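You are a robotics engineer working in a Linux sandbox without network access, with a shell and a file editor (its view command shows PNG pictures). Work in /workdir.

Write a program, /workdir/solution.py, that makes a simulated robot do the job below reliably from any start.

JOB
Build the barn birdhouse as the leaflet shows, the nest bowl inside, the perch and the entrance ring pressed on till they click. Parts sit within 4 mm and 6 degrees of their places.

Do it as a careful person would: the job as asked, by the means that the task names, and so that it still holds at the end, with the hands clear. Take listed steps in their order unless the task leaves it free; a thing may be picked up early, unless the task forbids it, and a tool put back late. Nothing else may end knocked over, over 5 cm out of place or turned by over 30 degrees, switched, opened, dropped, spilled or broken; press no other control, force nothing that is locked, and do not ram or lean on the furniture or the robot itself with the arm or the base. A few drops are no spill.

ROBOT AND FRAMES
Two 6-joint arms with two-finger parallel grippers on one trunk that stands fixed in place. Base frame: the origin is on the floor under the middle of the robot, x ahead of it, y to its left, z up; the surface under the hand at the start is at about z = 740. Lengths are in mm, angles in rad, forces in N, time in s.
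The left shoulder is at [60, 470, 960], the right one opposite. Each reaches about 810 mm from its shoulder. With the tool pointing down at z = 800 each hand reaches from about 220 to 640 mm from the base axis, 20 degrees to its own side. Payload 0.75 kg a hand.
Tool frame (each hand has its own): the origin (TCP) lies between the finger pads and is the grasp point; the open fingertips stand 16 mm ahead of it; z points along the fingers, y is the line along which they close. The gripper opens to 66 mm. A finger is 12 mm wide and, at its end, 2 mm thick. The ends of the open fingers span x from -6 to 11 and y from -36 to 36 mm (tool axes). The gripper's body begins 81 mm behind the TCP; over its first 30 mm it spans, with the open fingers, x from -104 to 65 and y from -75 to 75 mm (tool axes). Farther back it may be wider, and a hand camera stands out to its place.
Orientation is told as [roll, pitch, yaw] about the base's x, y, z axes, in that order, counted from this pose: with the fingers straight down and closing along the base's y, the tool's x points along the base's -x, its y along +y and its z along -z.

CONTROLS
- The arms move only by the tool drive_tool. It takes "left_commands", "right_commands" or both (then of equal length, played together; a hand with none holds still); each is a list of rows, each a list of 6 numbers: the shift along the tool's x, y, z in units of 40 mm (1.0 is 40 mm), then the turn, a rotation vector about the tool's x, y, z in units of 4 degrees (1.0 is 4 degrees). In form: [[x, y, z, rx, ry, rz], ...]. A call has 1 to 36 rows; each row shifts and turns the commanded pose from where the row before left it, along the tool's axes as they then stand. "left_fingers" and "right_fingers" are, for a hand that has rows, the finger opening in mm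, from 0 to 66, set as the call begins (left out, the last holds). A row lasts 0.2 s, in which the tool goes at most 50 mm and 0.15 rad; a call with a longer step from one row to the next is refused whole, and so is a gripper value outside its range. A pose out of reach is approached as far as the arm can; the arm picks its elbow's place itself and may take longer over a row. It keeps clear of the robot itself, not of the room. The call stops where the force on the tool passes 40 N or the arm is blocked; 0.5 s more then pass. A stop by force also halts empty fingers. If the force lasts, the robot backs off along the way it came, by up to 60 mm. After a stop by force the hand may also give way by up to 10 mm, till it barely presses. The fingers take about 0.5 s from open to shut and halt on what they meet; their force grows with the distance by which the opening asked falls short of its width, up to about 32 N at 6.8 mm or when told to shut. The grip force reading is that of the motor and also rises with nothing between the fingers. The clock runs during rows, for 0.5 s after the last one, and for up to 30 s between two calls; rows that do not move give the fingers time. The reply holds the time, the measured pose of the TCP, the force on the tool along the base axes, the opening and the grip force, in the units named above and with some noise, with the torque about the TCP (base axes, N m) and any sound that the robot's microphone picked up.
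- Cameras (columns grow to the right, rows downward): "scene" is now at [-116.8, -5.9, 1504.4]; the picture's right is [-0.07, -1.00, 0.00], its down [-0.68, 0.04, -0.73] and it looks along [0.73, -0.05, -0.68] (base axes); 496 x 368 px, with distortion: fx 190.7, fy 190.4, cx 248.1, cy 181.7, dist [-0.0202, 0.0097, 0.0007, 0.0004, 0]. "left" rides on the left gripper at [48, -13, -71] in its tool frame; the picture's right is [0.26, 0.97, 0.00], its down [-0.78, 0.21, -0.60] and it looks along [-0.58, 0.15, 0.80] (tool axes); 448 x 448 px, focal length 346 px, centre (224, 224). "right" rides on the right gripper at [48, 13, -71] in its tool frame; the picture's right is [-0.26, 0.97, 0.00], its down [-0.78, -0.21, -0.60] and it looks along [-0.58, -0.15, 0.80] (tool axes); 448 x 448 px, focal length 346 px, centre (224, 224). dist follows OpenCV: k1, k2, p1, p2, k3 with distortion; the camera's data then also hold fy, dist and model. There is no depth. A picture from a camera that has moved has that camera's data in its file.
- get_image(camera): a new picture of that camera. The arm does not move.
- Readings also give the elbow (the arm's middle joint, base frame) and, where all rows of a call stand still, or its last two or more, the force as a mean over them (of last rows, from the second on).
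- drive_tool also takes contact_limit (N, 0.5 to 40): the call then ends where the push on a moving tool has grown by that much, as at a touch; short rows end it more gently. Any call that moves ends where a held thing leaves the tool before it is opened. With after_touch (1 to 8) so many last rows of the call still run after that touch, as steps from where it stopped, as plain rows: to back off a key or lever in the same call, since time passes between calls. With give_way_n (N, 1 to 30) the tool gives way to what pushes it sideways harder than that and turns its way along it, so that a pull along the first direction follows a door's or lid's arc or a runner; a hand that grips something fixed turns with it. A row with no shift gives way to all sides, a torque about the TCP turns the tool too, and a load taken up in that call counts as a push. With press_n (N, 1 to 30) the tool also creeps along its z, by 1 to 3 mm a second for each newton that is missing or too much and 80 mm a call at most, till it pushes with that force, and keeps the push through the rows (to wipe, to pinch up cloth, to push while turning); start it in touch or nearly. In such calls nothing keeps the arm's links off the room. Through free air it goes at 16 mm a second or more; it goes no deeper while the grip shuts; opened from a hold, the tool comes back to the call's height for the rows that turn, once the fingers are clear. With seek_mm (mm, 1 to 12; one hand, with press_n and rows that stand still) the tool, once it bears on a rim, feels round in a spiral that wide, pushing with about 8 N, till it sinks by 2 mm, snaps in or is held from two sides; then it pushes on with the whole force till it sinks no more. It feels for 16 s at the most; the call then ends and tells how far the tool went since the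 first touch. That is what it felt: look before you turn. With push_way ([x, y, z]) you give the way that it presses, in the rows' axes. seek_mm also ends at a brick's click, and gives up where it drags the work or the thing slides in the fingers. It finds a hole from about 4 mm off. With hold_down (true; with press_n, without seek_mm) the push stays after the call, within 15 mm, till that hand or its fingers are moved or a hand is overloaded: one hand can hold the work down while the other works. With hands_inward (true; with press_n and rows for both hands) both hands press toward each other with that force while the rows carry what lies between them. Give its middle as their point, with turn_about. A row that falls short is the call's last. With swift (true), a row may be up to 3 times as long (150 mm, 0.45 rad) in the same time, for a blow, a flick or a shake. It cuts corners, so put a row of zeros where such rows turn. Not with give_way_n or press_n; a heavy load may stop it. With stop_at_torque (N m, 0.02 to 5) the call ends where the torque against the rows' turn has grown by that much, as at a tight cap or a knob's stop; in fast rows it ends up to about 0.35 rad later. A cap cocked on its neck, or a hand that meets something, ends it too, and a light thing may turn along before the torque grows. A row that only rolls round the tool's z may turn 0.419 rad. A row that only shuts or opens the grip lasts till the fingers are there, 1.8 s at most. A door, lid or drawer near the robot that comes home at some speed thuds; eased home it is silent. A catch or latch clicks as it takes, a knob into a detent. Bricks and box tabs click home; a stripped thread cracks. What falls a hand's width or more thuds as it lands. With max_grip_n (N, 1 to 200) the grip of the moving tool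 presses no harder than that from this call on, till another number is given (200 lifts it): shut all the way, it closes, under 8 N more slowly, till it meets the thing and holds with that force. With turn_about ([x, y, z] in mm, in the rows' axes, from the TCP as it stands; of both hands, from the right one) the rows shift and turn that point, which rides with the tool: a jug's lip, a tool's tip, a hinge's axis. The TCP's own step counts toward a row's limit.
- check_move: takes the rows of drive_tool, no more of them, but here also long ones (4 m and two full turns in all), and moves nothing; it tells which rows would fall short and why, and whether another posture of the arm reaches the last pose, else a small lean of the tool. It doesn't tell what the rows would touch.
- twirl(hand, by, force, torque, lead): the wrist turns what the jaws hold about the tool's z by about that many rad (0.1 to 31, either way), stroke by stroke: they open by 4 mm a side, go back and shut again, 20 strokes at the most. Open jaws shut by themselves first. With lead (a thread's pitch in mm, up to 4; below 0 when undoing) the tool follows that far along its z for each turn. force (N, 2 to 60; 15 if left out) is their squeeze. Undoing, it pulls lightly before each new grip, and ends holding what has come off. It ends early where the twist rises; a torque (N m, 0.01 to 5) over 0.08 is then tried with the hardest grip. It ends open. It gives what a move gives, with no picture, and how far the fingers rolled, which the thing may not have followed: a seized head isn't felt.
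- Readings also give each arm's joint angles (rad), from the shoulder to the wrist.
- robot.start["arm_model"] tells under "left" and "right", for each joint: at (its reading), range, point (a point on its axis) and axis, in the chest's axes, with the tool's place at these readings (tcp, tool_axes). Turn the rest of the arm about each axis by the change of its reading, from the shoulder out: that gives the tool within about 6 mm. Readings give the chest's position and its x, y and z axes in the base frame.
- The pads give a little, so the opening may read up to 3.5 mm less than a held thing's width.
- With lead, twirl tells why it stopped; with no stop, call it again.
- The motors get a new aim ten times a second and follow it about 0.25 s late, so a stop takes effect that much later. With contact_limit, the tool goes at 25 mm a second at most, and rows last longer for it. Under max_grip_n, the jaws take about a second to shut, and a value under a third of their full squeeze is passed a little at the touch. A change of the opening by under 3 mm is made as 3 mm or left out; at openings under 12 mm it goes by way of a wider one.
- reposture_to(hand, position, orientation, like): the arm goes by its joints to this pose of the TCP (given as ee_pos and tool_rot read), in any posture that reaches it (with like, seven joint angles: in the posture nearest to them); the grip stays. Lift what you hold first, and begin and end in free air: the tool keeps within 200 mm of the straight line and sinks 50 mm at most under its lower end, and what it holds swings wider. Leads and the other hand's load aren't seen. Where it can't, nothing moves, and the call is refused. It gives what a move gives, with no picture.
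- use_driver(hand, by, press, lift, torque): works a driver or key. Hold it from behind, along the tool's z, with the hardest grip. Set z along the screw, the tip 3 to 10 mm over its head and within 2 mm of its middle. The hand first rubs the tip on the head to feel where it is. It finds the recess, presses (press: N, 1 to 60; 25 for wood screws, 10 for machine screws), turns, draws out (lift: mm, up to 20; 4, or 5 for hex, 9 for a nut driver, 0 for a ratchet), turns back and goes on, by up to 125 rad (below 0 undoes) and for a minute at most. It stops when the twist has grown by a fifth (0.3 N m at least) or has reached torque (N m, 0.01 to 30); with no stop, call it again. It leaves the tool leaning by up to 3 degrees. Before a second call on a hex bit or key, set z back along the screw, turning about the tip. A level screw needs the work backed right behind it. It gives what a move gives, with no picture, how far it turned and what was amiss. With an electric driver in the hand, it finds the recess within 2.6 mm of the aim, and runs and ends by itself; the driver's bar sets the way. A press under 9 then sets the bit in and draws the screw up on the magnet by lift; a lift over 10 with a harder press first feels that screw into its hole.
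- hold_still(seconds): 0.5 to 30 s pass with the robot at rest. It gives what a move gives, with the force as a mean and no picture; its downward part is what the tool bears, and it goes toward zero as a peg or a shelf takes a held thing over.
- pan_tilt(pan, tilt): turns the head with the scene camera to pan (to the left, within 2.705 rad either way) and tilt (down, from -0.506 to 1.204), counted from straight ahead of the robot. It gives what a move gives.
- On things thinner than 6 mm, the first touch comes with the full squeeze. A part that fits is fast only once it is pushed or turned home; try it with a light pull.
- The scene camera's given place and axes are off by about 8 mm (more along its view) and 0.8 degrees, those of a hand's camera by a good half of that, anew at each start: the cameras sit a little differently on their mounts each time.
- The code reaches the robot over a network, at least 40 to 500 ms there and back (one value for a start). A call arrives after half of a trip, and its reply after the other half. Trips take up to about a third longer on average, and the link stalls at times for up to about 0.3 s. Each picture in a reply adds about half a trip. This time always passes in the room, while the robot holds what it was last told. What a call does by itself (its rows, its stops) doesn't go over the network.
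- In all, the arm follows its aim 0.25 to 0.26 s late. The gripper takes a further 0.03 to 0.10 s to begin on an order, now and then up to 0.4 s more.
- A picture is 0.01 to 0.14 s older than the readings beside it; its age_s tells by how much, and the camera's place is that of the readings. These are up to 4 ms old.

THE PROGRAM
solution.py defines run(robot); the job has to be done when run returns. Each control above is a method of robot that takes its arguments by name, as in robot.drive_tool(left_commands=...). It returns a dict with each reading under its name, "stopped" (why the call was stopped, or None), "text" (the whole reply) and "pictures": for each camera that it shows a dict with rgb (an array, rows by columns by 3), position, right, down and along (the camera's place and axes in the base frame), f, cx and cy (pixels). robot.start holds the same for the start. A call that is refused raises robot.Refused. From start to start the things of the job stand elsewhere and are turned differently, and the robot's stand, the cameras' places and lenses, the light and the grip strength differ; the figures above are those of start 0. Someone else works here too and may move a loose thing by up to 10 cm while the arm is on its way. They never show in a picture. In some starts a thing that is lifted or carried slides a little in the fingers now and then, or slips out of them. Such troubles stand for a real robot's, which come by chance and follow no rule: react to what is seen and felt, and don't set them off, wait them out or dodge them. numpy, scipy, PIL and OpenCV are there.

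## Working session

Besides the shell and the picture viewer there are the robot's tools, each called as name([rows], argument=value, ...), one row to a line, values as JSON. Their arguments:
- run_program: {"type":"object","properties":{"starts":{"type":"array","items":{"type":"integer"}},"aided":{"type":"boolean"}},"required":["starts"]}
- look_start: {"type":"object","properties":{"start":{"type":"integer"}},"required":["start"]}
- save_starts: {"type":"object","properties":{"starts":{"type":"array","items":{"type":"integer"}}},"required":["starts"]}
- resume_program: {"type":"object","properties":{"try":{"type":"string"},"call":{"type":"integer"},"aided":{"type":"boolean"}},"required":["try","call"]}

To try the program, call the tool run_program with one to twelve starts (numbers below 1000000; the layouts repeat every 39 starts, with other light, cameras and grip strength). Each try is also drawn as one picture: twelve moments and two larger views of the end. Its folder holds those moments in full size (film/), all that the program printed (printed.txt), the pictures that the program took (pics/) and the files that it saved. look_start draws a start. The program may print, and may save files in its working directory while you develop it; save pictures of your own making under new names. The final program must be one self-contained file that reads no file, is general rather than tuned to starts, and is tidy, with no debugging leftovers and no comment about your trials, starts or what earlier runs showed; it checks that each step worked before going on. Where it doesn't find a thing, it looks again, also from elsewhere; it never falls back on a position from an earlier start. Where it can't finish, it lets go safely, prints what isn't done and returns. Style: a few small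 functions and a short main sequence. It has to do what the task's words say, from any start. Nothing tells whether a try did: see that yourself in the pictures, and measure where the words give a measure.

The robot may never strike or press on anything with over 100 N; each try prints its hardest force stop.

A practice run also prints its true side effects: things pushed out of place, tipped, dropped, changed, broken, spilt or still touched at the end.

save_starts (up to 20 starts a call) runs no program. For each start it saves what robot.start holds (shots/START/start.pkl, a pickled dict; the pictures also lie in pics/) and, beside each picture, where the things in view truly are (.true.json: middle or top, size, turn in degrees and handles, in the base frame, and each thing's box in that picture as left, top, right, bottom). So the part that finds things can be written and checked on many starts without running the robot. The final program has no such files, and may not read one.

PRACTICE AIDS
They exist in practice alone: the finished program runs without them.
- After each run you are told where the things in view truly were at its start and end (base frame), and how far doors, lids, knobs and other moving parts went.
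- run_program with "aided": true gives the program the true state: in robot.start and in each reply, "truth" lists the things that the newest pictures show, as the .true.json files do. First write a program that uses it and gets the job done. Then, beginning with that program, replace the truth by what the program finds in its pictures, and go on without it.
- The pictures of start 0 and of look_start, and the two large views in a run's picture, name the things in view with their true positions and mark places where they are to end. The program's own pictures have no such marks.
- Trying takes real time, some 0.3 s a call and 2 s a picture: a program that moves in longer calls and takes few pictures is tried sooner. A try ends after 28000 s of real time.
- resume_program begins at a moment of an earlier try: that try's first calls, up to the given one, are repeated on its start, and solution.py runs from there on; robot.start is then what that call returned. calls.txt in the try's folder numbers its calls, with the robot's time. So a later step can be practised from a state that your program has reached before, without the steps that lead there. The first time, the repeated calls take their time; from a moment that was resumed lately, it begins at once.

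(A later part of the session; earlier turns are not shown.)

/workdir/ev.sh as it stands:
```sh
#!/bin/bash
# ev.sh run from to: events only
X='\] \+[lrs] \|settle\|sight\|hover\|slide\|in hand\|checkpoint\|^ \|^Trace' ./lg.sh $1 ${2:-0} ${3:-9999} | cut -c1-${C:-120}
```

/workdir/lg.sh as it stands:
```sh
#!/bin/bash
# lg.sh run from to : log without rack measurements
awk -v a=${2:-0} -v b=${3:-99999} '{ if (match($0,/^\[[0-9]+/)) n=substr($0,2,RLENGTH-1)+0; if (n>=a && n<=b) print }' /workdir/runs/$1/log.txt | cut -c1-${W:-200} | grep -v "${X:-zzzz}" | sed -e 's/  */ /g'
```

run_program(starts=[190,252,270,316,139,356,357,358,359,360,361,362])

```text
start 190: the program ran to its end; ended at 1370 s after 654 calls; force stops 0; side effects: none; picture: runs/046_start190/film.png
truly, at the start (base frame, mm): birdhouse floor middle [420.0, -120.0, 759.0], turned -90.0 degrees; nest bowl middle [590.0, -188.0, 763.0], turned -74.0 degrees; front gable middle [575.0, 60.0, 820.0], turned -90.0 degrees; flower gable middle [580.0, 205.0, 820.0], turned -90.0 degrees; window wall middle [480.0, 202.0, 804.0], turned -90.0 degrees; roof panel middle [580.0, -375.0, 783.0], turned -160.0 degrees; window wall middle [480.0, 58.0, 804.0], turned -90.0 degrees; roof panel middle [510.0, -375.0, 783.0], turned -160.0 degrees; ridge beam middle [282.0, -40.0, 765.0], turned 167.0 degrees; wooden cupola middle [414.0, 275.0, 763.0], turned 67.0 degrees; cupola roof middle [289.0, 138.0, 758.0], turned 154.0 degrees; rooster vane middle [425.0, -322.0, 772.0], turned -90.0 degrees; entrance ring middle [467.0, -387.0, 752.0], turned -5.0 degrees; wooden perch middle [439.0, -475.0, 752.0], turned 121.0 degrees; birdhouse project board middle [450.0, -120.0, 749.0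], turned -90.0 degrees
truly, at the end (base frame, mm): birdhouse floor middle [354.0, 1.0, 759.0], turned 0.0 degrees; front gable middle [354.0, -47.0, 833.0], turned 0.0 degrees; flower gable middle [353.0, 66.0, 833.0], turned 0.0 degrees; roof panel middle [310.0, 11.0, 890.0], turned -180.0 degrees; window wall middle [300.0, 11.0, 817.0], turned -90.0 degrees; roof panel middle [397.0, 12.0, 890.0], turned 0.0 degrees; ridge beam middle [354.0, 10.0, 910.0], turned 0.0 degrees; wooden cupola middle [354.0, 10.0, 936.0], turned -180.0 degrees; cupola roof middle [354.0, 10.0, 958.0], turned -180.0 degrees; rooster vane middle [356.0, 10.0, 984.0], turned 1.0 degrees
perch: the perch is not where it was
ALL DONE []

start 252: the program ran to its end; ended at 1056 s after 402 calls; force stops 0; side effects: none; picture: runs/046_start252/film.png
truly, at the start (base frame, mm): birdhouse floor middle [404.0, -129.0, 759.0], turned 89.0 degrees; nest bowl middle [561.0, -225.0, 763.0], turned 56.0 degrees; front gable middle [574.0, 50.0, 820.0], turned -90.0 degrees; flower gable middle [579.0, 195.0, 820.0], turned -90.0 degrees; window wall middle [479.0, 192.0, 804.0], turned -90.0 degrees; roof panel middle [578.0, -385.0, 783.0], turned -159.0 degrees; window wall middle [478.0, 48.0, 804.0], turned -90.0 degrees; roof panel middle [508.0, -385.0, 783.0], turned -159.0 degrees; ridge beam middle [426.0, 93.0, 765.0], turned 17.0 degrees; wooden cupola middle [534.0, 257.0, 763.0], turned -119.0 degrees; cupola roof middle [627.0, 142.0, 757.0], turned 33.0 degrees; rooster vane middle [423.0, -331.0, 772.0], turned -90.0 degrees; entrance ring middle [271.0, -184.0, 751.0], turned -80.0 degrees; wooden perch middle [461.0, -439.0, 752.0], turned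 28.0 degrees; birdhouse project board middle [448.0, -130.0, 749.0], turned -90.0 degrees
truly, at the end (base frame, mm): birdhouse floor middle [349.0, 6.0, 759.0], turned -1.0 degrees; nest bowl middle [350.0, 16.0, 775.0], turned 174.0 degrees; front gable middle [569.0, 56.0, 820.0], turned -89.0 degrees; flower gable middle [652.0, 352.0, 744.0], turned -37.0 degrees; window wall middle [404.0, 15.0, 817.0], turned -91.0 degrees; roof panel middle [578.0, -380.0, 783.0], turned -19.0 degrees; window wall middle [296.0, 16.0, 817.0], turned -91.0 degrees; roof panel middle [508.0, -380.0, 783.0], turned -19.0 degrees; ridge beam middle [368.0, -449.0, 765.0], turned 60.0 degrees; wooden cupola middle [527.0, 262.0, 763.0], turned -118.0 degrees; cupola roof middle [630.0, 144.0, 756.0], turned 29.0 degrees; rooster vane middle [422.0, -327.0, 772.0], turned -89.0 degrees; entrance ring middle [325.0, -177.0, 752.0], turned -79.0 degrees; wooden perch middle [460.0, -435.0, 753.0], turned 28.0 degrees
flower gable: the flower gable is not where it was
flower gable: the left arm was stopped
flower gable: the flower gable is not where it was
flower gable: the flower gable is not where it was
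flower gable: the flower gable is not where it was
flower gable: the flower gable is not where it was
FAILED Lost('the flower gable is not where it was')

start 270: the program ran to its end; ended at 1558 s after 803 calls; force stops 0; side effects: none; picture: runs/046_start270/film.png
truly, at the start (base frame, mm): birdhouse floor middle [566.0, -283.0, 759.0], turned 6.0 degrees; nest bowl middle [426.0, -156.0, 763.0], turned 158.0 degrees; front gable middle [626.0, -45.0, 820.0], turned -90.0 degrees; flower gable middle [631.0, 100.0, 820.0], turned -90.0 degrees; window wall middle [531.0, 97.0, 804.0], turned -90.0 degrees; roof panel middle [630.0, -480.0, 783.0], turned -178.0 degrees; window wall middle [531.0, -47.0, 804.0], turned -90.0 degrees; roof panel middle [560.0, -480.0, 783.0], turned -178.0 degrees; ridge beam middle [475.0, -9.0, 765.0], turned -165.0 degrees; wooden cupola middle [448.0, 183.0, 762.0], turned 27.0 degrees; cupola roof middle [339.0, 38.0, 758.0], turned 92.0 degrees; rooster vane middle [475.0, -426.0, 772.0], turned -90.0 degrees; entrance ring middle [334.0, -263.0, 752.0], turned 51.0 degrees; wooden perch middle [393.0, -604.0, 752.0], turned -87.0 degrees; birdhouse project board middle [500.0, -225.0, 749.0], turned -90.0 degrees
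truly, at the end (base frame, mm): birdhouse floor middle [399.0, 6.0, 759.0], turned 2.0 degrees; front gable middle [401.0, -43.0, 833.0], turned 2.0 degrees; flower gable middle [397.0, 70.0, 833.0], turned 2.0 degrees; roof panel middle [356.0, 14.0, 890.0], turned -178.0 degrees; window wall middle [345.0, 14.0, 817.0], turned -88.0 degrees; roof panel middle [442.0, 17.0, 890.0], turned 2.0 degrees; ridge beam middle [399.0, 16.0, 910.0], turned -178.0 degrees; wooden cupola middle [399.0, 16.0, 936.0], turned 3.0 degrees; cupola roof middle [399.0, 16.0, 958.0], turned -177.0 degrees; rooster vane middle [484.0, -419.0, 772.0], turned -88.0 degrees
cupola: the cupola is not where it was
vane: the vane is out of reach
vane: the vane is out of reach
vane: the vane is out of reach
vane: the vane is out of reach
vane: the vane is out of reach
vane: the vane is out of reach
FAILED Trouble('the vane is out of reach')

start 316: the program ran to its end; ended at 2459 s after 1178 calls; force stops 0; side effects: none; picture: runs/046_start316/film.png
truly, at the start (base frame, mm): birdhouse floor middle [441.0, -48.0, 759.0], turned 2.0 degrees; nest bowl middle [547.0, -199.0, 763.0], turned 107.0 degrees; front gable middle [675.0, 110.0, 820.0], turned -90.0 degrees; flower gable middle [680.0, 255.0, 820.0], turned -90.0 degrees; window wall middle [580.0, 252.0, 804.0], turned -90.0 degrees; roof panel middle [680.0, -325.0, 783.0], turned -23.0 degrees; window wall middle [580.0, 108.0, 804.0], turned -90.0 degrees; roof panel middle [610.0, -325.0, 783.0], turned -23.0 degrees; ridge beam middle [740.0, 223.0, 747.0], turned 178.0 degrees; wooden cupola middle [444.0, 306.0, 763.0], turned -81.0 degrees; cupola roof middle [463.0, 136.0, 758.0],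 turned -26.0 degrees; rooster vane middle [525.0, -272.0, 772.0], turned -90.0 degrees; entrance ring middle [412.0, -270.0, 752.0], turned 12.0 degrees; wooden perch middle [431.0, -434.0, 752.0], turned -39.0 degrees; birdhouse project board middle [550.0, -70.0, 749.0], turned -90.0 degrees
truly, at the end (base frame, mm): birdhouse floor middle [437.0, 3.0, 759.0], turned 3.0 degrees; front gable middle [440.0, -46.0, 833.0], turned 3.0 degrees; flower gable middle [433.0, 67.0, 833.0], turned 3.0 degrees; window wall middle [490.0, 16.0, 817.0], turned -87.0 degrees; roof panel middle [680.0, -318.0, 783.0], turned -7.0 degrees; window wall middle [383.0, 10.0, 817.0], turned -87.0 degrees; roof panel middle [605.0, 43.0, 759.0], turned -17.0 degrees; ridge beam middle [437.0, 14.0, 910.0], turned 3.0 degrees; wooden cupola middle [424.0, 305.0, 763.0], turned -79.0 degrees; cupola roof middle [448.0, 136.0, 758.0], turned -24.0 degrees; rooster vane middle [523.0, -269.0, 772.0], turned -88.0 degrees; entrance ring middle [440.0, -52.0, 860.0], turned -177.0 degrees; wooden perch middle [441.0, -64.0, 818.0], turned 3.0 degrees
beam: the left arm can't go straight there
beam: the beam is not where it was
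first panel: the first panel is not where it was
first panel: the first panel does not go in
first panel: the first panel does not go in
first panel: the first panel does not go in
first panel: the first panel does not go in
first panel: the first panel does not go in
FAILED Trouble('the first panel does not go in')

start 139: the program ran to its end; ended at 1398 s after 655 calls; force stops 0; side effects: none; picture: runs/046_start139/film.png
truly, at the start (base frame, mm): birdhouse floor middle [564.0, -114.0, 759.0], turned 42.0 degrees; nest bowl middle [387.0, -129.0, 763.0], turned 20.0 degrees; front gable middle [625.0, 110.0, 820.0], turned -90.0 degrees; flower gable middle [630.0, 255.0, 820.0], turned -90.0 degrees; window wall middle [530.0, 252.0, 804.0], turned -90.0 degrees; roof panel middle [630.0, -325.0, 783.0], turned -177.0 degrees; window wall middle [530.0, 108.0, 804.0], turned -90.0 degrees; roof panel middle [560.0, -325.0, 783.0], turned -177.0 degrees; ridge beam middle [445.0, 112.0, 765.0], turned 2.0 degrees; wooden cupola middle [447.0, 255.0, 763.0], turned -25.0 degrees; cupola roof middle [489.0, 169.0, 758.0], turned 93.0 degrees; rooster vane middle [475.0, -272.0, 772.0], turned -90.0 degrees; entrance ring middle [418.0, -317.0, 752.0], turned -176.0 degrees; wooden perch middle [526.0, -365.0, 752.0], turned -35.0 degrees; birdhouse project board middle [500.0, -70.0, 749.0], turned -90.0 degrees
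truly, at the end (base frame, mm): birdhouse floor middle [385.0, 4.0, 759.0], turned 2.0 degrees; front gable middle [387.0, -44.0, 833.0], turned 2.0 degrees; flower gable middle [382.0, 68.0, 833.0], turned 2.0 degrees; roof panel middle [341.0, 13.0, 890.0], turned -178.0 degrees; window wall middle [331.0, 12.0, 817.0], turned -88.0 degrees; roof panel middle [428.0, 16.0, 890.0], turned 2.0 degrees; ridge beam middle [385.0, 14.0, 910.0], turned 2.0 degrees; wooden cupola middle [385.0, 14.0, 936.0], turned 2.0 degrees; cupola roof middle [385.0, 15.0, 958.0], turned -178.0 degrees; rooster vane middle [387.0, 15.0, 984.0], turned 2.0 degrees
perch: the perch is not where it was
beam: the beam sticks
ALL DONE []

start 356: the program ran to its end; ended at 1843 s after 736 calls; force stops 0; side effects: none; picture: runs/046_start356/film.png
truly, at the start (base frame, mm): birdhouse floor middle [567.0, -2.0, 759.0], turned -96.0 degrees; nest bowl middle [407.0, -119.0, 763.0], turned -98.0 degrees; front gable middle [621.0, 208.0, 820.0], turned -89.0 degrees; flower gable middle [622.0, 353.0, 820.0], turned -89.0 degrees; window wall middle [522.0, 348.0, 804.0], turned -89.0 degrees; roof panel middle [635.0, -227.0, 783.0], turned -175.0 degrees; window wall middle [525.0, 204.0, 804.0], turned -89.0 degrees; roof panel middle [565.0, -228.0, 783.0], turned -175.0 degrees; ridge beam middle [446.0, 204.0, 765.0], turned 137.0 degrees; wooden cupola middle [373.0, 384.0, 763.0], turned -115.0 degrees; cupola roof middle [328.0, -64.0, 758.0], turned -103.0 degrees; rooster vane middle [478.0, -177.0, 772.0], turned -89.0 degrees; entrance ring middle [329.0, -132.0, 751.0], turned -160.0 degrees; wooden perch middle [535.0, -312.0, 752.0],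 turned 80.0 degrees; birdhouse project board middle [499.0, 25.0, 749.0], turned -89.0 degrees
truly, at the end (base frame, mm): birdhouse floor middle [386.0, -4.0, 759.0], turned -2.0 degrees; front gable middle [385.0, -53.0, 833.0], turned -2.0 degrees; flower gable middle [388.0, 60.0, 833.0], turned -2.0 degrees; roof panel middle [344.0, 7.0, 890.0], turned 178.0 degrees; window wall middle [333.0, 7.0, 817.0], turned -92.0 degrees; roof panel middle [430.0, 4.0, 890.0], turned -2.0 degrees; ridge beam middle [387.0, 6.0, 910.0], turned 178.0 degrees; wooden cupola middle [387.0, 6.0, 936.0], turned -1.0 degrees; cupola roof middle [387.0, 7.0, 958.0], turned -1.0 degrees; rooster vane middle [388.0, 7.0, 984.0], turned -1.0 degrees
ALL DONE []

start 357: the program ran to its end; ended at 1389 s after 670 calls; force stops 0; side effects: none; picture: runs/046_start357/film.png
truly, at the start (base frame, mm): birdhouse floor middle [412.0, 23.0, 759.0], turned -90.0 degrees; nest bowl middle [586.0, 25.0, 763.0], turned -127.0 degrees; front gable middle [569.0, 202.0, 820.0], turned -90.0 degrees; flower gable middle [574.0, 347.0, 820.0], turned -90.0 degrees; window wall middle [474.0, 344.0, 804.0], turned -90.0 degrees; roof panel middle [571.0, -233.0, 783.0], turned -158.0 degrees; window wall middle [473.0, 200.0, 804.0], turned -90.0 degrees; roof panel middle [501.0, -233.0, 783.0], turned -158.0 degrees; ridge beam middle [362.0, 292.0, 765.0], turned 179.0 degrees; wooden cupola middle [324.0, 415.0, 763.0], turned -120.0 degrees; cupola roof middle [276.0, 5.0, 758.0], turned -28.0 degrees; rooster vane middle [416.0, -179.0, 772.0], turned -90.0 degrees; entrance ring middle [332.0, -198.0, 752.0], turned 113.0 degrees; wooden perch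 middle [321.0, -288.0, 752.0], turned 67.0 degrees; birdhouse project board middle [442.0, 23.0, 749.0], turned -90.0 degrees; birdhouse leaflet middle [761.0, 3.0, 873.0], turned -86.0 degrees
truly, at the end (base frame, mm): birdhouse floor middle [342.0, 4.0, 759.0], turned 0.0 degrees; front gable middle [342.0, -44.0, 833.0], turned 0.0 degrees; flower gable middle [342.0, 68.0, 833.0], turned 0.0 degrees; roof panel middle [299.0, 14.0, 890.0], turned 180.0 degrees; window wall middle [289.0, 14.0, 817.0], turned -90.0 degrees; roof panel middle [385.0, 14.0, 890.0], turned 0.0 degrees; ridge beam middle [342.0, 14.0, 910.0], turned 0.0 degrees; wooden cupola middle [343.0, 14.0, 936.0], turned 91.0 degrees; cupola roof middle [343.0, 14.0, 958.0], turned 1.0 degrees; rooster vane middle [344.0, 14.0, 984.0], turned 1.0 degrees
ALL DONE []

start 358: the program ran to its end; ended at 1401 s after 598 calls; force stops 0; side effects: none; picture: runs/046_start358/film.png
truly, at the start (base frame, mm): birdhouse floor middle [470.0, -20.0, 759.0], turned -90.0 degrees; nest bowl middle [637.0, -71.0, 763.0], turned -101.0 degrees; front gable middle [625.0, 160.0, 820.0], turned -90.0 degrees; flower gable middle [630.0, 305.0, 820.0], turned -90.0 degrees; window wall middle [530.0, 302.0, 804.0], turned -90.0 degrees; roof panel middle [630.0, -275.0, 783.0], turned -158.0 degrees; window wall middle [530.0, 158.0, 804.0], turned -90.0 degrees; roof panel middle [560.0, -275.0, 783.0], turned -158.0 degrees; ridge beam middle [390.0, 183.0, 765.0], turned -44.0 degrees; wooden cupola middle [370.0, 372.0, 763.0], turned -118.0 degrees; cupola roof middle [333.0, 20.0, 758.0], turned 124.0 degrees; rooster vane middle [475.0, -221.0, 772.0], turned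 -90.0 degrees; entrance ring middle [333.0, -154.0, 752.0], turned -150.0 degrees; wooden perch middle [577.0, -386.0, 752.0], turned 162.0 degrees; birdhouse project board middle [500.0, -20.0, 749.0], turned -90.0 degrees
truly, at the end (base frame, mm): birdhouse floor middle [403.0, -2.0, 759.0], turned 0.0 degrees; front gable middle [403.0, -50.0, 833.0], turned 0.0 degrees; flower gable middle [403.0, 62.0, 833.0], turned 0.0 degrees; roof panel middle [360.0, 8.0, 890.0], turned -180.0 degrees; window wall middle [349.0, 9.0, 817.0], turned -90.0 degrees; roof panel middle [446.0, 8.0, 890.0], turned 0.0 degrees; ridge beam middle [403.0, 9.0, 910.0], turned 0.0 degrees; wooden cupola middle [403.0, 10.0, 936.0], turned 0.0 degrees; cupola roof middle [403.0, 10.0, 958.0], turned 1.0 degrees; rooster vane middle [404.0, 10.0, 984.0], turned 1.0 degrees
ALL DONE []

start 359: the program ran to its end; ended at 1511 s after 676 calls; force stops 0; side effects: none; picture: runs/046_start359/film.png
truly, at the start (base frame, mm): birdhouse floor middle [488.0, -46.0, 759.0], turned 104.0 degrees; nest bowl middle [392.0, -187.0, 763.0], turned -90.0 degrees; front gable middle [627.0, 153.0, 820.0], turned -90.0 degrees; flower gable middle [632.0, 298.0, 820.0], turned -90.0 degrees; window wall middle [532.0, 295.0, 804.0], turned -90.0 degrees; roof panel middle [632.0, -282.0, 783.0], turned -168.0 degrees; window wall middle [532.0, 151.0, 804.0], turned -90.0 degrees; roof panel middle [562.0, -282.0, 783.0], turned -168.0 degrees; ridge beam middle [402.0, 210.0, 765.0], turned 115.0 degrees; wooden cupola middle [484.0, 347.0, 763.0], turned 93.0 degrees; cupola roof middle [352.0, 100.0, 758.0], turned 144.0 degrees; rooster vane middle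 [477.0, -228.0, 772.0], turned -90.0 degrees; entrance ring middle [375.0, -295.0, 752.0], turned -22.0 degrees; wooden perch middle [434.0, -407.0, 752.0], turned -74.0 degrees; birdhouse project board middle [502.0, -27.0, 749.0], turned -90.0 degrees
truly, at the end (base frame, mm): birdhouse floor middle [404.0, -1.0, 759.0], turned 0.0 degrees; front gable middle [404.0, -50.0, 833.0], turned 0.0 degrees; flower gable middle [404.0, 63.0, 833.0], turned 0.0 degrees; roof panel middle [361.0, 9.0, 890.0], turned -180.0 degrees; window wall middle [350.0, 9.0, 817.0], turned -90.0 degrees; roof panel middle [447.0, 8.0, 890.0], turned 0.0 degrees; ridge beam middle [404.0, 10.0, 910.0], turned -180.0 degrees; wooden cupola middle [405.0, 10.0, 936.0], turned -90.0 degrees; cupola roof middle [405.0, 11.0, 958.0], turned 0.0 degrees; rooster vane middle [406.0, 11.0, 984.0], turned 0.0 degrees
ALL DONE []

start 360: the program ran to its end; ended at 1339 s after 694 calls; force stops 0; side effects: none; picture: runs/046_start360/film.png
truly, at the start (base frame, mm): birdhouse floor middle [422.0, -124.0, 759.0], turned -55.0 degrees; nest bowl middle [603.0, -155.0, 763.0], turned -115.0 degrees; front gable middle [625.0, 60.0, 820.0], turned -90.0 degrees; flower gable middle [630.0, 205.0, 820.0], turned -90.0 degrees; window wall middle [530.0, 202.0, 804.0], turned -90.0 degrees; roof panel middle [630.0, -375.0, 783.0], turned -59.0 degrees; window wall middle [530.0, 58.0, 804.0], turned -90.0 degrees; roof panel middle [560.0, -375.0, 783.0], turned -59.0 degrees; ridge beam middle [440.0, 130.0, 765.0], turned 0.0 degrees; wooden cupola middle [426.0, 320.0, 757.0], turned 20.0 degrees; cupola roof middle [323.0, 68.0, 757.0], turned -36.0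 degrees; rooster vane middle [475.0, -322.0, 772.0], turned -90.0 degrees; entrance ring middle [354.0, -351.0, 752.0], turned -24.0 degrees; wooden perch middle [432.0, -483.0, 752.0], turned -105.0 degrees; birdhouse project board middle [500.0, -120.0, 749.0], turned -90.0 degrees
truly, at the end (base frame, mm): birdhouse floor middle [373.0, 0.0, 759.0], turned -1.0 degrees; front gable middle [372.0, -49.0, 833.0], turned -1.0 degrees; flower gable middle [374.0, 64.0, 833.0], turned -1.0 degrees; roof panel middle [330.0, 10.0, 890.0], turned 179.0 degrees; window wall middle [319.0, 10.0, 817.0], turned -91.0 degrees; roof panel middle [416.0, 8.0, 890.0], turned -1.0 degrees; ridge beam middle [373.0, 9.0, 910.0], turned -1.0 degrees; wooden cupola middle [373.0, 9.0, 936.0], turned 89.0 degrees; cupola roof middle [373.0, 9.0, 958.0], turned -1.0 degrees; rooster vane middle [374.0, 9.0, 984.0], turned -1.0 degrees
bowl: the bowl is not where it was
flower gable: the flower gable sticks
ALL DONE []

start 361: the program ran to its end; ended at 1963 s after 1050 calls; force stops 0; side effects: none; picture: runs/046_start361/film.png
truly, at the start (base frame, mm): birdhouse floor middle [470.0, -20.0, 759.0], turned -90.0 degrees; nest bowl middle [390.0, -180.0, 763.0], turned -90.0 degrees; front gable middle [625.0, 160.0, 820.0], turned -90.0 degrees; flower gable middle [630.0, 305.0, 820.0], turned -90.0 degrees; window wall middle [530.0, 302.0, 804.0], turned -90.0 degrees; roof panel middle [630.0, -275.0, 783.0], turned -157.0 degrees; window wall middle [530.0, 158.0, 804.0], turned -90.0 degrees; roof panel middle [560.0, -275.0, 783.0], turned -157.0 degrees; ridge beam middle [440.0, 230.0, 765.0], turned 0.0 degrees; wooden cupola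 middle [493.0, 348.0, 763.0], turned 42.0 degrees; cupola roof middle [340.0, 351.0, 758.0], turned 70.0 degrees; rooster vane middle [475.0, -222.0, 772.0], turned -90.0 degrees; entrance ring middle [331.0, -261.0, 752.0], turned -116.0 degrees; wooden perch middle [509.0, -316.0, 752.0], turned -136.0 degrees; birdhouse project board middle [500.0, -20.0, 749.0], turned -90.0 degrees
truly, at the end (base frame, mm): birdhouse floor middle [405.0, -1.0, 759.0], turned -1.0 degrees; nest bowl middle [404.0, 9.0, 775.0], turned 59.0 degrees; front gable middle [404.0, -50.0, 833.0], turned -1.0 degrees; flower gable middle [405.0, 64.0, 833.0], turned -1.0 degrees; window wall middle [459.0, 8.0, 817.0], turned -91.0 degrees; roof panel middle [629.0, -275.0, 783.0], turned 0.0 degrees; window wall middle [351.0, 10.0, 817.0], turned -91.0 degrees; roof panel middle [517.0, -280.0, 762.0], turned 2.0 degrees; ridge beam middle [404.0, 7.0, 910.0], turned -1.0 degrees; wooden cupola middle [492.0, 348.0, 763.0], turned 42.0 degrees; cupola roof middle [339.0, 351.0, 758.0], turned 70.0 degrees; rooster vane middle [472.0, -221.0, 773.0], turned -90.0 degrees; entrance ring middle [403.0, -56.0, 860.0], turned -6.0 degrees; wooden perch middle [403.0, -68.0, 818.0], turned -1.0 degrees
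ring: there is no room to press the ring on
first panel: the first panel does not go in
first panel: the first panel does not go in
first panel: the first panel sticks
first panel: the first panel sticks
first panel: the first panel sticks
first panel: the first panel sticks
FAILED Trouble('the first panel sticks')

start 362: the program ran to its end; ended at 1208 s after 647 calls; force stops 0; side effects: none; picture: runs/046_start362/film.png
truly, at the start (base frame, mm): birdhouse floor middle [417.0, 81.0, 759.0], turned 90.0 degrees; nest bowl middle [627.0, -89.0, 763.0], turned 69.0 degrees; front gable middle [625.0, 210.0, 820.0], turned -90.0 degrees; flower gable middle [630.0, 355.0, 820.0], turned -90.0 degrees; window wall middle [530.0, 352.0, 804.0], turned -90.0 degrees; roof panel middle [630.0, -225.0, 783.0], turned -60.0 degrees; window wall middle [530.0, 208.0, 804.0], turned -90.0 degrees; roof panel middle [560.0, -225.0, 783.0], turned -60.0 degrees; ridge beam middle [353.0, 256.0, 765.0], turned -143.0 degrees; wooden cupola middle [505.0, 455.0, 757.0], turned -122.0 degrees; cupola roof middle [485.0, 289.0, 758.0], turned 114.0 degrees; rooster vane middle [475.0, -171.0, 772.0], turned -90.0 degrees; entrance ring middle [341.0, -259.0, 752.0], turned 107.0 degrees; wooden perch middle [511.0, -275.0, 752.0], turned -113.0 degrees; birdhouse project board middle [500.0, 30.0, 749.0], turned -90.0 degrees
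truly, at the end (base frame, mm): birdhouse floor middle [388.0, 2.0, 759.0], turned 2.0 degrees; front gable middle [391.0, -46.0, 833.0], turned 2.0 degrees; flower gable middle [386.0, 66.0, 833.0], turned 2.0 degrees; roof panel middle [345.0, 11.0, 890.0], turned -178.0 degrees; window wall middle [334.0, 10.0, 817.0], turned -88.0 degrees; roof panel middle [431.0, 13.0, 890.0], turned 2.0 degrees; ridge beam middle [388.0, 13.0, 910.0], turned -178.0 degrees; wooden cupola middle [388.0, 14.0, 936.0], turned -88.0 degrees; cupola roof middle [388.0, 13.0, 958.0], turned 3.0 degrees; rooster vane middle [390.0, 13.0, 984.0], turned 3.0 degrees
ALL DONE []
```

```bash
cd /workdir && ./ev.sh 046_start270 | tail -16 | head -8; echo ==252; ./ev.sh 046_start252 | grep -v "spot score" | tail -22; echo == 361;  ./ev.sh 046_start361 300 | head -50; echo == 316; ./ev.sh 046_start316 400 | grep -v "spot score" | head -60
```

```text
[777 1500s] haul [35.99 -4.87 1.35] [63.94 -1.63 0.65] [-20.1, 4.3, 9.5]
[778 1502s] haul [19.62 -4.88 1.58] [79.78 -3.78 1.25] [-21.8, 6.2, 7.0]
[779 1504s] haul [ 5.14 -3.88 1.8 ] [95.26 -7.63 2.49] [-20.4, 7.1, 5.8]
[780 1506s] haul [ 0.56 -3.27 1.8 ] [100.4 -11.51 4.29] [-23.6, 9.5, 5.2]
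[780 1506s] board moved [91.72 4.9 -0. ] 11.21244564742209
[784 1516s] board [ 471.23 -226.78 745.99 -0.04 -0.14 6.07]
[784 1516s] handle (np.float64(10.302751401322778), 9, 'left')
[792 1533s] haul [50.97 5.1 0. ] [0. 0. 0.] [0.8, 0.9, 1.2]
==252
[283 699s] raked [-70. -0. -0.] [-62.4 -0.73 0.26]
[288 723s] plan flower gable right -15.4 z [ 0.77 -0. -0.64]
[288 723s] raising flower gable left 5.6 z [ 0.65 0.28 -0.71]
[295 736s] gripped flower gable 15.0 [ 0.39 -0. -0.01 -0.3 0.04 0.1 ]
[296 739s] !! drive_tool stopped in row 10 (left hand): the held thing left the tool; the commanded pose is now the meas
[296 739s] TROUBLE the left arm was stopped
[296 739s] passing 75 (np.float64(6.849362959120931), -74, array([-0.77, 0.83, 0.66, -1.34, 1.35, 0.92]))
[298 752s] TROUBLE the flower gable is not where it was
[330 847s] TROUBLE the flower gable is not where it was
[358 935s] TROUBLE the flower gable is not where it was
[386 1021s] TROUBLE the flower gable is not where it was
[386 1021s] Traceback (most recent call last):
bird.Lost: the flower gable is not where it was

[386 1021s] handle (np.float64(13.333333333333334), 1, 'left')
[393 1034s] haul [46.81 -4.14 0. ] [0. 0. 0.] [0.2, -1.3, 0.4]
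[394 1036s] haul [37.4 -4.77 0.79] [15.94 -1.41 0. ] [-17.2, 9.1, 8.2]
[395 1038s] haul [26.38 -4.79 1.42] [31.81 -3.43 0.33] [-24.6, 14.6, 11.1]
[396 1040s] haul [ 6.89 -2.01 1.36] [47.53 -6.29 1.18] [-19.3, 9.9, 6.4]
[397 1042s] haul [-0.71 -1.03 1.42] [54.41 -8.3 2.54] [-17.5, 11.4, 4.7]
[397 1042s] board moved [47.14 -2.97 -0. ] -5.547209866224487
[401 1051s] board [ 452.83 -120.87 745.04 0.2 -0.25 1.47]
== 361
[330 737s] splay False
[330 737s] off perch 2.1 3.6
[331 744s] pinching (np.float64(3.0), 0)
[338 765s] !! drive_tool None snap time: 765.4 | left_ee_pos: [261.7, 419.8, 1067.0] | left_tool_rot: [0.035, -0.231, -0
[338 765s] clinch right [ 0.09 -0. -1. ] 43.0 snap 33.2 [ 0.93 0.67 0. -0.07 0.1 0.04]
[340 770s] plan ring right 9.7 z [ 0. 0.34 -0.94]
[348 785s] gripped ring 46.6 [-1.92 0.19 0.17 -0.03 -0.33 -0.39]
[356 807s] hampered? 0.8 4.3 0.58
[358 807s] hook [np.float64(30.2)]
[376 849s] TROUBLE there is no room to press the ring on
[382 857s] hampered? 0.8 3.2 0.59
[384 857s] hook [np.float64(29.5)]
[391 870s] pinching (np.float64(-4.1313021524801625), 0)
[397 883s] !! drive_tool None snap time: 883.1 | left_ee_pos: [377.0, -62.3, 887.3] | left_tool_rot: [0.0, -0.922, -0.05
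[397 883s] clinch left [ 0.77 0. -0.64] 19.1 snap 32.9 [-2.09 0.44 0.07 0.05 -0.41 -0.43]
[403 891s] splay False
[403 891s] plan beam left 10.3 z [-0. -0.5 -0.87]
[411 913s] gripped beam 12.8 [ 0.23 -0.51 -0.01 -0.18 -0.19 0.02]
[419 929s] hampered? 0.6 29.9 0.62
[421 929s] hook [np.float64(40.4), np.float64(33.7)]
[427 942s] lean 1.4 [np.float64(54.7), np.float64(-54.2)]
[431 948s] splay 1.0060605896476318
[431 948s] off beam 1.5 0.4
[431 948s] plan first panel right 3.2 z [-0.77 0. -0.64]
[439 965s] gripped first panel 6.8 [ 0.72 0.62 0.2 0.32 0.26 -0.21]
[447 984s] hampered? 1.1 2.0 0.1
[556 1150s] TROUBLE the first panel does not go in
[562 1157s] hampered? 0.7 1.7 0.07
[673 1324s] TROUBLE the first panel does not go in
[695 1373s] hampered? 4.2 1.6 0.04
[751 1463s] TROUBLE the first panel sticks
[757 1471s] hampered? 3.9 4.1 0.06
[876 1658s] TROUBLE the first panel sticks
[895 1702s] hampered? 2.3 2.8 0.08
[945 1781s] TROUBLE the first panel sticks
[951 1789s] hampered? 2.4 3.1 0.1
[1037 1925s] TROUBLE the first panel sticks
[1037 1925s] Traceback (most recent call last):
bird.Trouble: the first panel sticks

[1045 1946s] set down [-2.47 1.67 11.66 0.24 1.12 -0.08]
== 316
[401 952s] hampered? 0.3 3.9 0.52
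[403 952s] hook [np.float64(43.2)]
[408 963s] pinching (np.float64(2.7353759606909893), 2)
[415 981s] clinch left [ 0.64 0. -0.77] 19.5 32.9 [ 1.47 0.46 1.36 -0.28 -0.14 0.02]
[416 983s] !! drive_tool None snap time: 982.8 | left_ee_pos: [394.1, -55.3, 885.3] | left_tool_rot: [0.061, -0.721, 0.0
[416 983s] rock 3 2 snap {'left': 19.2, 'right': 45.4} [ 1.06 0.04 -5.23 1.21 1.06 0.46]
[417 984s] rock 0 0 snap {'left': 19.2, 'right': 45.4} [ 0.15 -0.05 -4.69 0.01 -0.17 0.55]
[423 992s] splay False
[423 992s] plan beam right -15.3 z [ 0. 0.34 -0.94]
[423 992s] raising beam right -16.4 z [-0.03 0.01 -1. ]
[424 1003s] touching 7.83814527657313
[430 1024s] raked [-60.33 -0. -0. ] [-55.2 -2.3 0.41]
[430 1024s] TROUBLE the left arm can't go straight there
[430 1024s] plan beam right -15.3 z [ 0. 0.34 -0.94]
[430 1024s] raising beam right -16.4 z [-0. 0. -1.]
[430 1024s] touching 7.6261015053996495
[432 1028s] TROUBLE the beam is not where it was
[434 1034s] plan beam right -15.5 z [ 0. 0.34 -0.94]
[434 1034s] raising beam left -2.7 z [ 0.24 -0.66 -0.71]
[434 1034s] handle (np.float64(14.0), 2, 'left')
[439 1048s] haul [-28. 0. 0.] [0. 0. 0.] [0.5, 0.1, -0.1]
[440 1050s] haul [-17.99 -1.89 -0.16] [-16. 0. 0.] [16.2, -3.5, -7.0]
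[441 1052s] haul [-2.66 -2.75 -0.3 ] [-31.91 -1.67 -0.15] [16.6, -2.7, -6.9]
[441 1052s] board moved [-25.12 2.77 0. ] 2.9552601195476216
[445 1061s] board [499.58 -67.05 746.8 0.05 0.04 7.2 ]
[445 1061s] plan beam right -15.5 z [ 0. 0.34 -0.94]
[445 1061s] raising beam left -2.7 z [ 0.24 -0.66 -0.71]
[445 1061s] touching 12.0
[451 1081s] raked [-44.73 -0. -0. ] [-37.15 -1.36 0.99]
[454 1088s] plan beam left -15.7 z [-0. -0.34 -0.94]
[454 1088s] relay beam left 6.642910098854452 [388.73 170.88 754.08]
[464 1114s] gripped beam 26.9 [ 1.32 -0.2 0.36 -0.42 -0.06 -0.18]
[472 1140s] set down [ 0.24 -1.02 -0.69 0.14 0.1 -0.22]
[475 1144s] plan beam left -2.5 z [ 0. 0.17 -0.98]
[475 1144s] relay beam left 8.738317243580209 [385.6 195.68 751.06]
[483 1167s] gripped beam 9.0 [-0.73 0.59 0.1 -0.19 -0.03 0.3 ]
[491 1187s] set down [ 0.25 1.53 -2.06 0.28 -0.01 0.04]
[494 1191s] plan beam left 9.9 z [-0. -0.34 -0.94]
[501 1204s] gripped beam 12.8 [ 0.01 -0.56 -1.28 -0. -0.13 -0.09]
[509 1225s] hampered? 0.7 15.8 0.46
[511 1225s] hook [np.float64(48.5), np.float64(24.2)]
[519 1242s] lean -1.1 [np.float64(53.7), np.float64(-54.1)]
[523 1248s] splay -0.6122312287388354
[523 1248s] off beam 1.1 0.9
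[523 1248s] plan first panel right 3.4 z [-0.77 0. -0.64]
[532 1272s] gripped first panel 7.0 [ 1.1 0.82 -0.89 0.18 0.01 0.24]
[535 1278s] !! drive_tool stopped in row 9 (right hand): the held thing left the tool; the commanded pose is now the mea
[535 1278s] TROUBLE the first panel is not where it was
[541 1304s] plan first panel right -14.2 z [ 1. -0. -0.]
[541 1304s] raising first panel right 8.5 z [-0.07 0.7 -0.71]
[551 1326s] gripped first panel 7.0 [ 0.98 0.46 0.34 -0.09 -0.17 -0.25]
[553 1329s] passing 1 (np.float64(7.84064636723549), 0, array([0.52, 0.89, 0.74, 1.34, 1.82, 1.98]))
[564 1351s] gripped first panel 6.7 [0.96 0.29 1.7 0.09 0.3 0.24]
[575 1382s] hampered? 1.9 6.9 0.47
[687 1576s] TROUBLE the first panel does not go in
[694 1595s] hampered? 1.5 4.7 0.47
[805 1787s] TROUBLE the first panel does not go in
[811 1796s] hampered? 1.4 6.2 0.48
[927 1996s] TROUBLE the first panel does not go in
[934 2015s] hampered? 1.4 6.0 0.44
```

```bash
cd /workdir && W=130 X='settle\|wall\|perch\|ring' ./lg.sh 046_start361 425 490
```

```text
[425 942s] slide [ 0.05 1.11 -8.96 0.14 0.22 -0.03] 8.8
[426 942s] r floor: ok q0.41 f0.54 n111 s0.4 d0.1/0.1
[426 942s] r flower gable: ok q0.46 f0.42 n332 s0.5 d0.2/0.1
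[426 942s] r front gable: ok q0.71 f0.83 n306 s1.2 d0.4/0.2
[426 942s] r beam: ok q0.78 f0.79 n270 s0.8 d0.3/0.4
[427 942s] l floor: ok q0.55 f0.53 n121 s1.1 d0.3/0.0
[427 942s] l flower gable: ok q0.41 f0.43 n29 s1.7 d0.1/0.2
[427 942s] l front gable: ok q0.74 f0.67 n136 s1.1 d0.3/0.1
[427 942s] l beam: ok q0.66 f0.66 n211 s2.3 d0.4/0.3
[427 942s] sight [-0.08 1.18 -9.48 0.54 0.31 -0.14] 9.0
[427 942s] lean 1.4 [np.float64(54.7), np.float64(-54.2)]
[430 948s] r floor: ok q0.49 f0.57 n112 s0.5 d0.2/0.1
[430 948s] r flower gable: ok q0.51 f0.41 n181 s0.8 d0.3/0.1
[430 948s] r front gable: ok q0.72 f0.84 n314 s0.7 d0.3/0.0
[430 948s] r beam: ok q0.78 f0.83 n337 s1.8 d2.2/0.9
[431 948s] l floor: ok q0.46 f0.45 n229 s1.1 d0.2/0.0
[431 948s] l flower gable: ok q0.70 f0.60 n91 s1.2 d0.3/0.2
[431 948s] l front gable: ok q0.71 f0.58 n109 s1.4 d0.3/0.1
[431 948s] l beam: ok q0.75 f0.84 n271 s2.8 d0.9/0.3
[431 948s] sight [ 0.21 0.97 -11.7 -0.03 -0.41 -0.17] 11.6
[431 948s] splay 1.0060605896476318
[431 948s] off beam 1.5 0.4
[431 948s] == checkpoint beam
[431 948s] plan first panel right 3.2 z [-0.77 0. -0.64]
[434 958s] r first panel: ok q0.66 f0.74 n130 s1.6 d0.3/0.4
[436 960s] r first panel: ok q0.66 f0.67 n139 s1.3 d0.5/0.1
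[439 965s] gripped first panel 6.8 [ 0.72 0.62 0.2 0.32 0.26 -0.21]
[441 968s] r first panel: ok q0.67 f0.68 n162 s1.8 d4.2/1.0
[441 968s] in hand first panel 6.8 [-2.91 -0.74 2.99 -0.81 -0.57 -0.43]
[444 980s] l floor: NO q0.28 f0.09 n28 s0.5 d0.3/0.0
[444 980s] l flower gable: ok q0.41 f0.43 n173 s1.8 d1.1/0.6
[444 980s] l front gable: ok q0.59 f0.54 n126 s0.8 d0.4/0.4
[444 980s] l beam: ok q0.45 f0.62 n356 s1.3 d1.0/0.4
[444 980s] l first panel: ok q0.82 f0.92 n194 s3.1 d4.2/0.9
[445 980s] r floor: NO q0.00 f0.00 n3 s0.0 d0.0/0.0
[445 980s] r flower gable: NO q0.00 f0.00 n1 s0.0 d0.0/0.0
[445 980s] r front gable: ok q0.45 f0.60 n117 s1.6 d0.7/0.3
[445 980s] r first panel: ok q0.77 f0.77 n160 s1.6 d0.2/0.3
[445 980s] sight [-4.87 -2.06 22.85 -0.69 1.22 0.59] 0
[447 984s] hover [-1.19 -0.11 6.38 -0.12 0.11 0.27] -6.5
[447 984s] hampered? 1.1 2.0 0.1
[448 984s] l floor: NO q0.67 f0.34 n14 s0.6 d0.2/0.3
[448 984s] l flower gable: ok q0.38 f0.43 n187 s1.0 d0.6/0.4
[448 984s] l front gable: ok q0.60 f0.61 n117 s0.6 d0.1/0.2
[448 984s] l beam: ok q0.53 f0.57 n237 s1.1 d0.7/0.4
[448 984s] l first panel: ok q0.74 f0.90 n199 s0.4 d0.2/0.2
[449 984s] r floor: NO q0.00 f0.00 n6 s0.0 d0.0/0.0
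[449 984s] r flower gable: NO q0.00 f0.00 n0 s0.0 d0.0/0.0
[449 984s] r front gable: ok q0.34 f0.52 n85 s0.9 d0.3/0.1
[449 984s] r first panel: ok q0.82 f0.80 n157 s1.4 d0.2/0.2
[449 984s] sight [-0.94 -0.17 6.48 -0.15 0.12 0.08] -6.6
[454 993s] hover [ 0.01 -0.06 0.81 -0.19 -0.04 -0.16] -1.0
[455 995s] slide [-0.7 0.2 0.02 0.04 0.67 0.06] -0.1
[456 995s] l floor: NO q0.60 f0.39 n16 s0.9 d0.4/0.3
[456 995s] l flower gable: ok q0.50 f0.52 n148 s1.1 d0.7/0.3
[456 995s] l front gable: ok q0.66 f0.60 n116 s0.5 d0.2/0.1
[456 995s] l beam: ok q0.53 f0.59 n227 s1.2 d0.6/0.6
[456 995s] l first panel: ok q0.70 f0.90 n197 s0.4 d0.4/0.3
[457 995s] r floor: NO q0.12 f0.00 n9 s1.2 d0.6/0.1
[457 995s] r flower gable: NO q0.00 f0.00 n0 s0.0 d0.0/0.0
[457 995s] r front gable: ok q0.39 f0.56 n70 s1.6 d0.7/0.2
[457 995s] r first panel: ok q0.53 f0.81 n161 s1.6 d0.3/0.3
[457 995s] sight [-0.27 0.7 0.28 0.14 0.35 0.03] -0.4
[459 998s] l floor: NO q0.63 f0.34 n16 s1.1 d0.6/0.4
[459 998s] l flower gable: ok q0.46 f0.41 n150 s0.8 d0.5/0.4
[459 998s] l front gable: ok q0.59 f0.58 n121 s0.6 d0.3/0.2
[459 998s] l beam: ok q0.44 f0.49 n354 s0.8 d0.6/0.2
[459 998s] l first panel: ok q0.74 f0.89 n198 s0.6 d0.5/0.1
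[460 998s] r floor: NO q0.00 f0.00 n7 s0.0 d0.0/0.0
[460 998s] r flower gable: NO q0.00 f0.00 n0 s0.0 d0.0/0.0
[460 998s] r front gable: ok q0.35 f0.53 n69 s1.2 d0.5/0.2
[460 998s] r first panel: ok q0.60 f0.80 n154 s1.0 d0.2/0.1
[460 998s] sight [ 1.6 -0.68 1.37 -0.43 -0.1 -0.02] -1.7
[464 1007s] hover [ 0.06 0.18 2.52 0.02 0.52 -0.08] -2.6
[465 1009s] slide [-0.24 -0.03 0.42 -0. 1.05 -0.17] -0.5
[466 1009s] l floor: NO q0.65 f0.38 n14 s1.0 d0.6/0.4
[466 1009s] l flower gable: ok q0.46 f0.47 n155 s0.9 d0.6/0.4
[466 1009s] l front gable: ok q0.63 f0.58 n112 s0.5 d0.2/0.2
[466 1009s] l beam: ok q0.53 f0.56 n228 s1.0 d0.6/0.3
[466 1009s] l first panel: ok q0.71 f0.89 n196 s0.4 d0.4/0.4
[467 1009s] r floor: NO q0.16 f0.02 n9 s1.5 d0.7/0.1
[467 1009s] r flower gable: NO q0.00 f0.00 n0 s0.0 d0.0/0.0
[467 1009s] r front gable: ok q0.37 f0.53 n73 s1.0 d0.4/0.1
[467 1009s] r first panel: ok q0.55 f0.81 n159 s1.0 d0.1/0.2
[467 1009s] sight [-0.03 0.38 0.03 -0.24 1.19 -0.13] -0.4
[469 1012s] l floor: NO q0.68 f0.35 n14 s1.0 d0.6/0.4
[469 1012s] l flower gable: ok q0.46 f0.46 n157 s0.7 d0.5/0.3
[469 1012s] l front gable: ok q0.60 f0.57 n118 s0.4 d0.2/0.0
[469 1012s] l beam: ok q0.51 f0.57 n269 s1.4 d0.6/0.7
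[469 1012s] l first panel: ok q0.71 f0.89 n196 s0.7 d0.3/0.2
[470 1012s] r floor: NO q0.00 f0.00 n7 s0.0 d0.0/0.0
[470 1012s] r flower gable: NO q0.00 f0.00 n0 s0.0 d0.0/0.0
[470 1012s] r front gable: ok q0.34 f0.50 n75 s0.8 d0.3/0.2
[470 1012s] r first panel: ok q0.82 f0.79 n159 s1.3 d0.2/0.2
[470 1012s] sight [-0.06 -0.53 5.29 -0.21 0.23 0.07] -5.5
[476 1023s] hover [ 0.48 0.64 2.83 -0.22 0.61 -0.19] -3.1
[477 1025s] slide [ 0.72 0.48 0.82 -0.02 1.23 -0.36] -1.0
[478 1025s] l floor: NO q0.67 f0.31 n14 s1.3 d0.7/0.4
[478 1025s] l flower gable: ok q0.45 f0.45 n151 s0.7 d0.5/0.3
[478 1025s] l front gable: ok q0.56 f0.57 n122 s0.4 d0.1/0.1
[478 1025s] l beam: ok q0.50 f0.55 n291 s0.8 d0.5/0.2
[478 1025s] l first panel: ok q0.71 f0.89 n198 s0.3 d0.3/0.1
[479 1025s] r floor: NO q0.14 f0.02 n9 s1.4 d0.7/0.1
[479 1025s] r flower gable: NO q0.00 f0.00 n0 s0.0 d0.0/0.0
[479 1025s] r front gable: ok q0.40 f0.53 n71 s1.1 d0.4/0.2
[479 1025s] r first panel: ok q0.56 f0.81 n157 s1.3 d0.1/0.3
[479 1025s] sight [ 0.66 0.9 0.76 -0.16 0.98 -0.38] -1.0
[481 1028s] l floor: NO q0.67 f0.36 n16 s1.0 d0.5/0.4
[481 1028s] l flower gable: ok q0.46 f0.47 n162 s0.6 d0.3/0.3
[481 1028s] l front gable: ok q0.56 f0.53 n121 s0.4 d0.2/0.1
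[481 1028s] l beam: ok q0.46 f0.57 n331 s1.9 d0.6/1.0
[481 1028s] l first panel: ok q0.67 f0.88 n199 s0.6 d0.3/0.1
[482 1028s] r floor: NO q0.00 f0.00 n7 s0.0 d0.7/0.1
[482 1028s] r flower gable: NO q0.00 f0.00 n0 s0.0 d0.0/0.0
[482 1028s] r front gable: ok q0.34 f0.49 n73 s1.0 d0.3/0.1
[482 1028s] r first panel: ok q0.78 f0.79 n157 s1.3 d0.2/0.2
[482 1028s] sight [ 1.76 -0.41 3.34 -0.17 0.28 -0.4 ] -3.5
[490 1043s] hover [-0.25 -0.88 1.98 -0.23 0.39 0.03] -2.2
```

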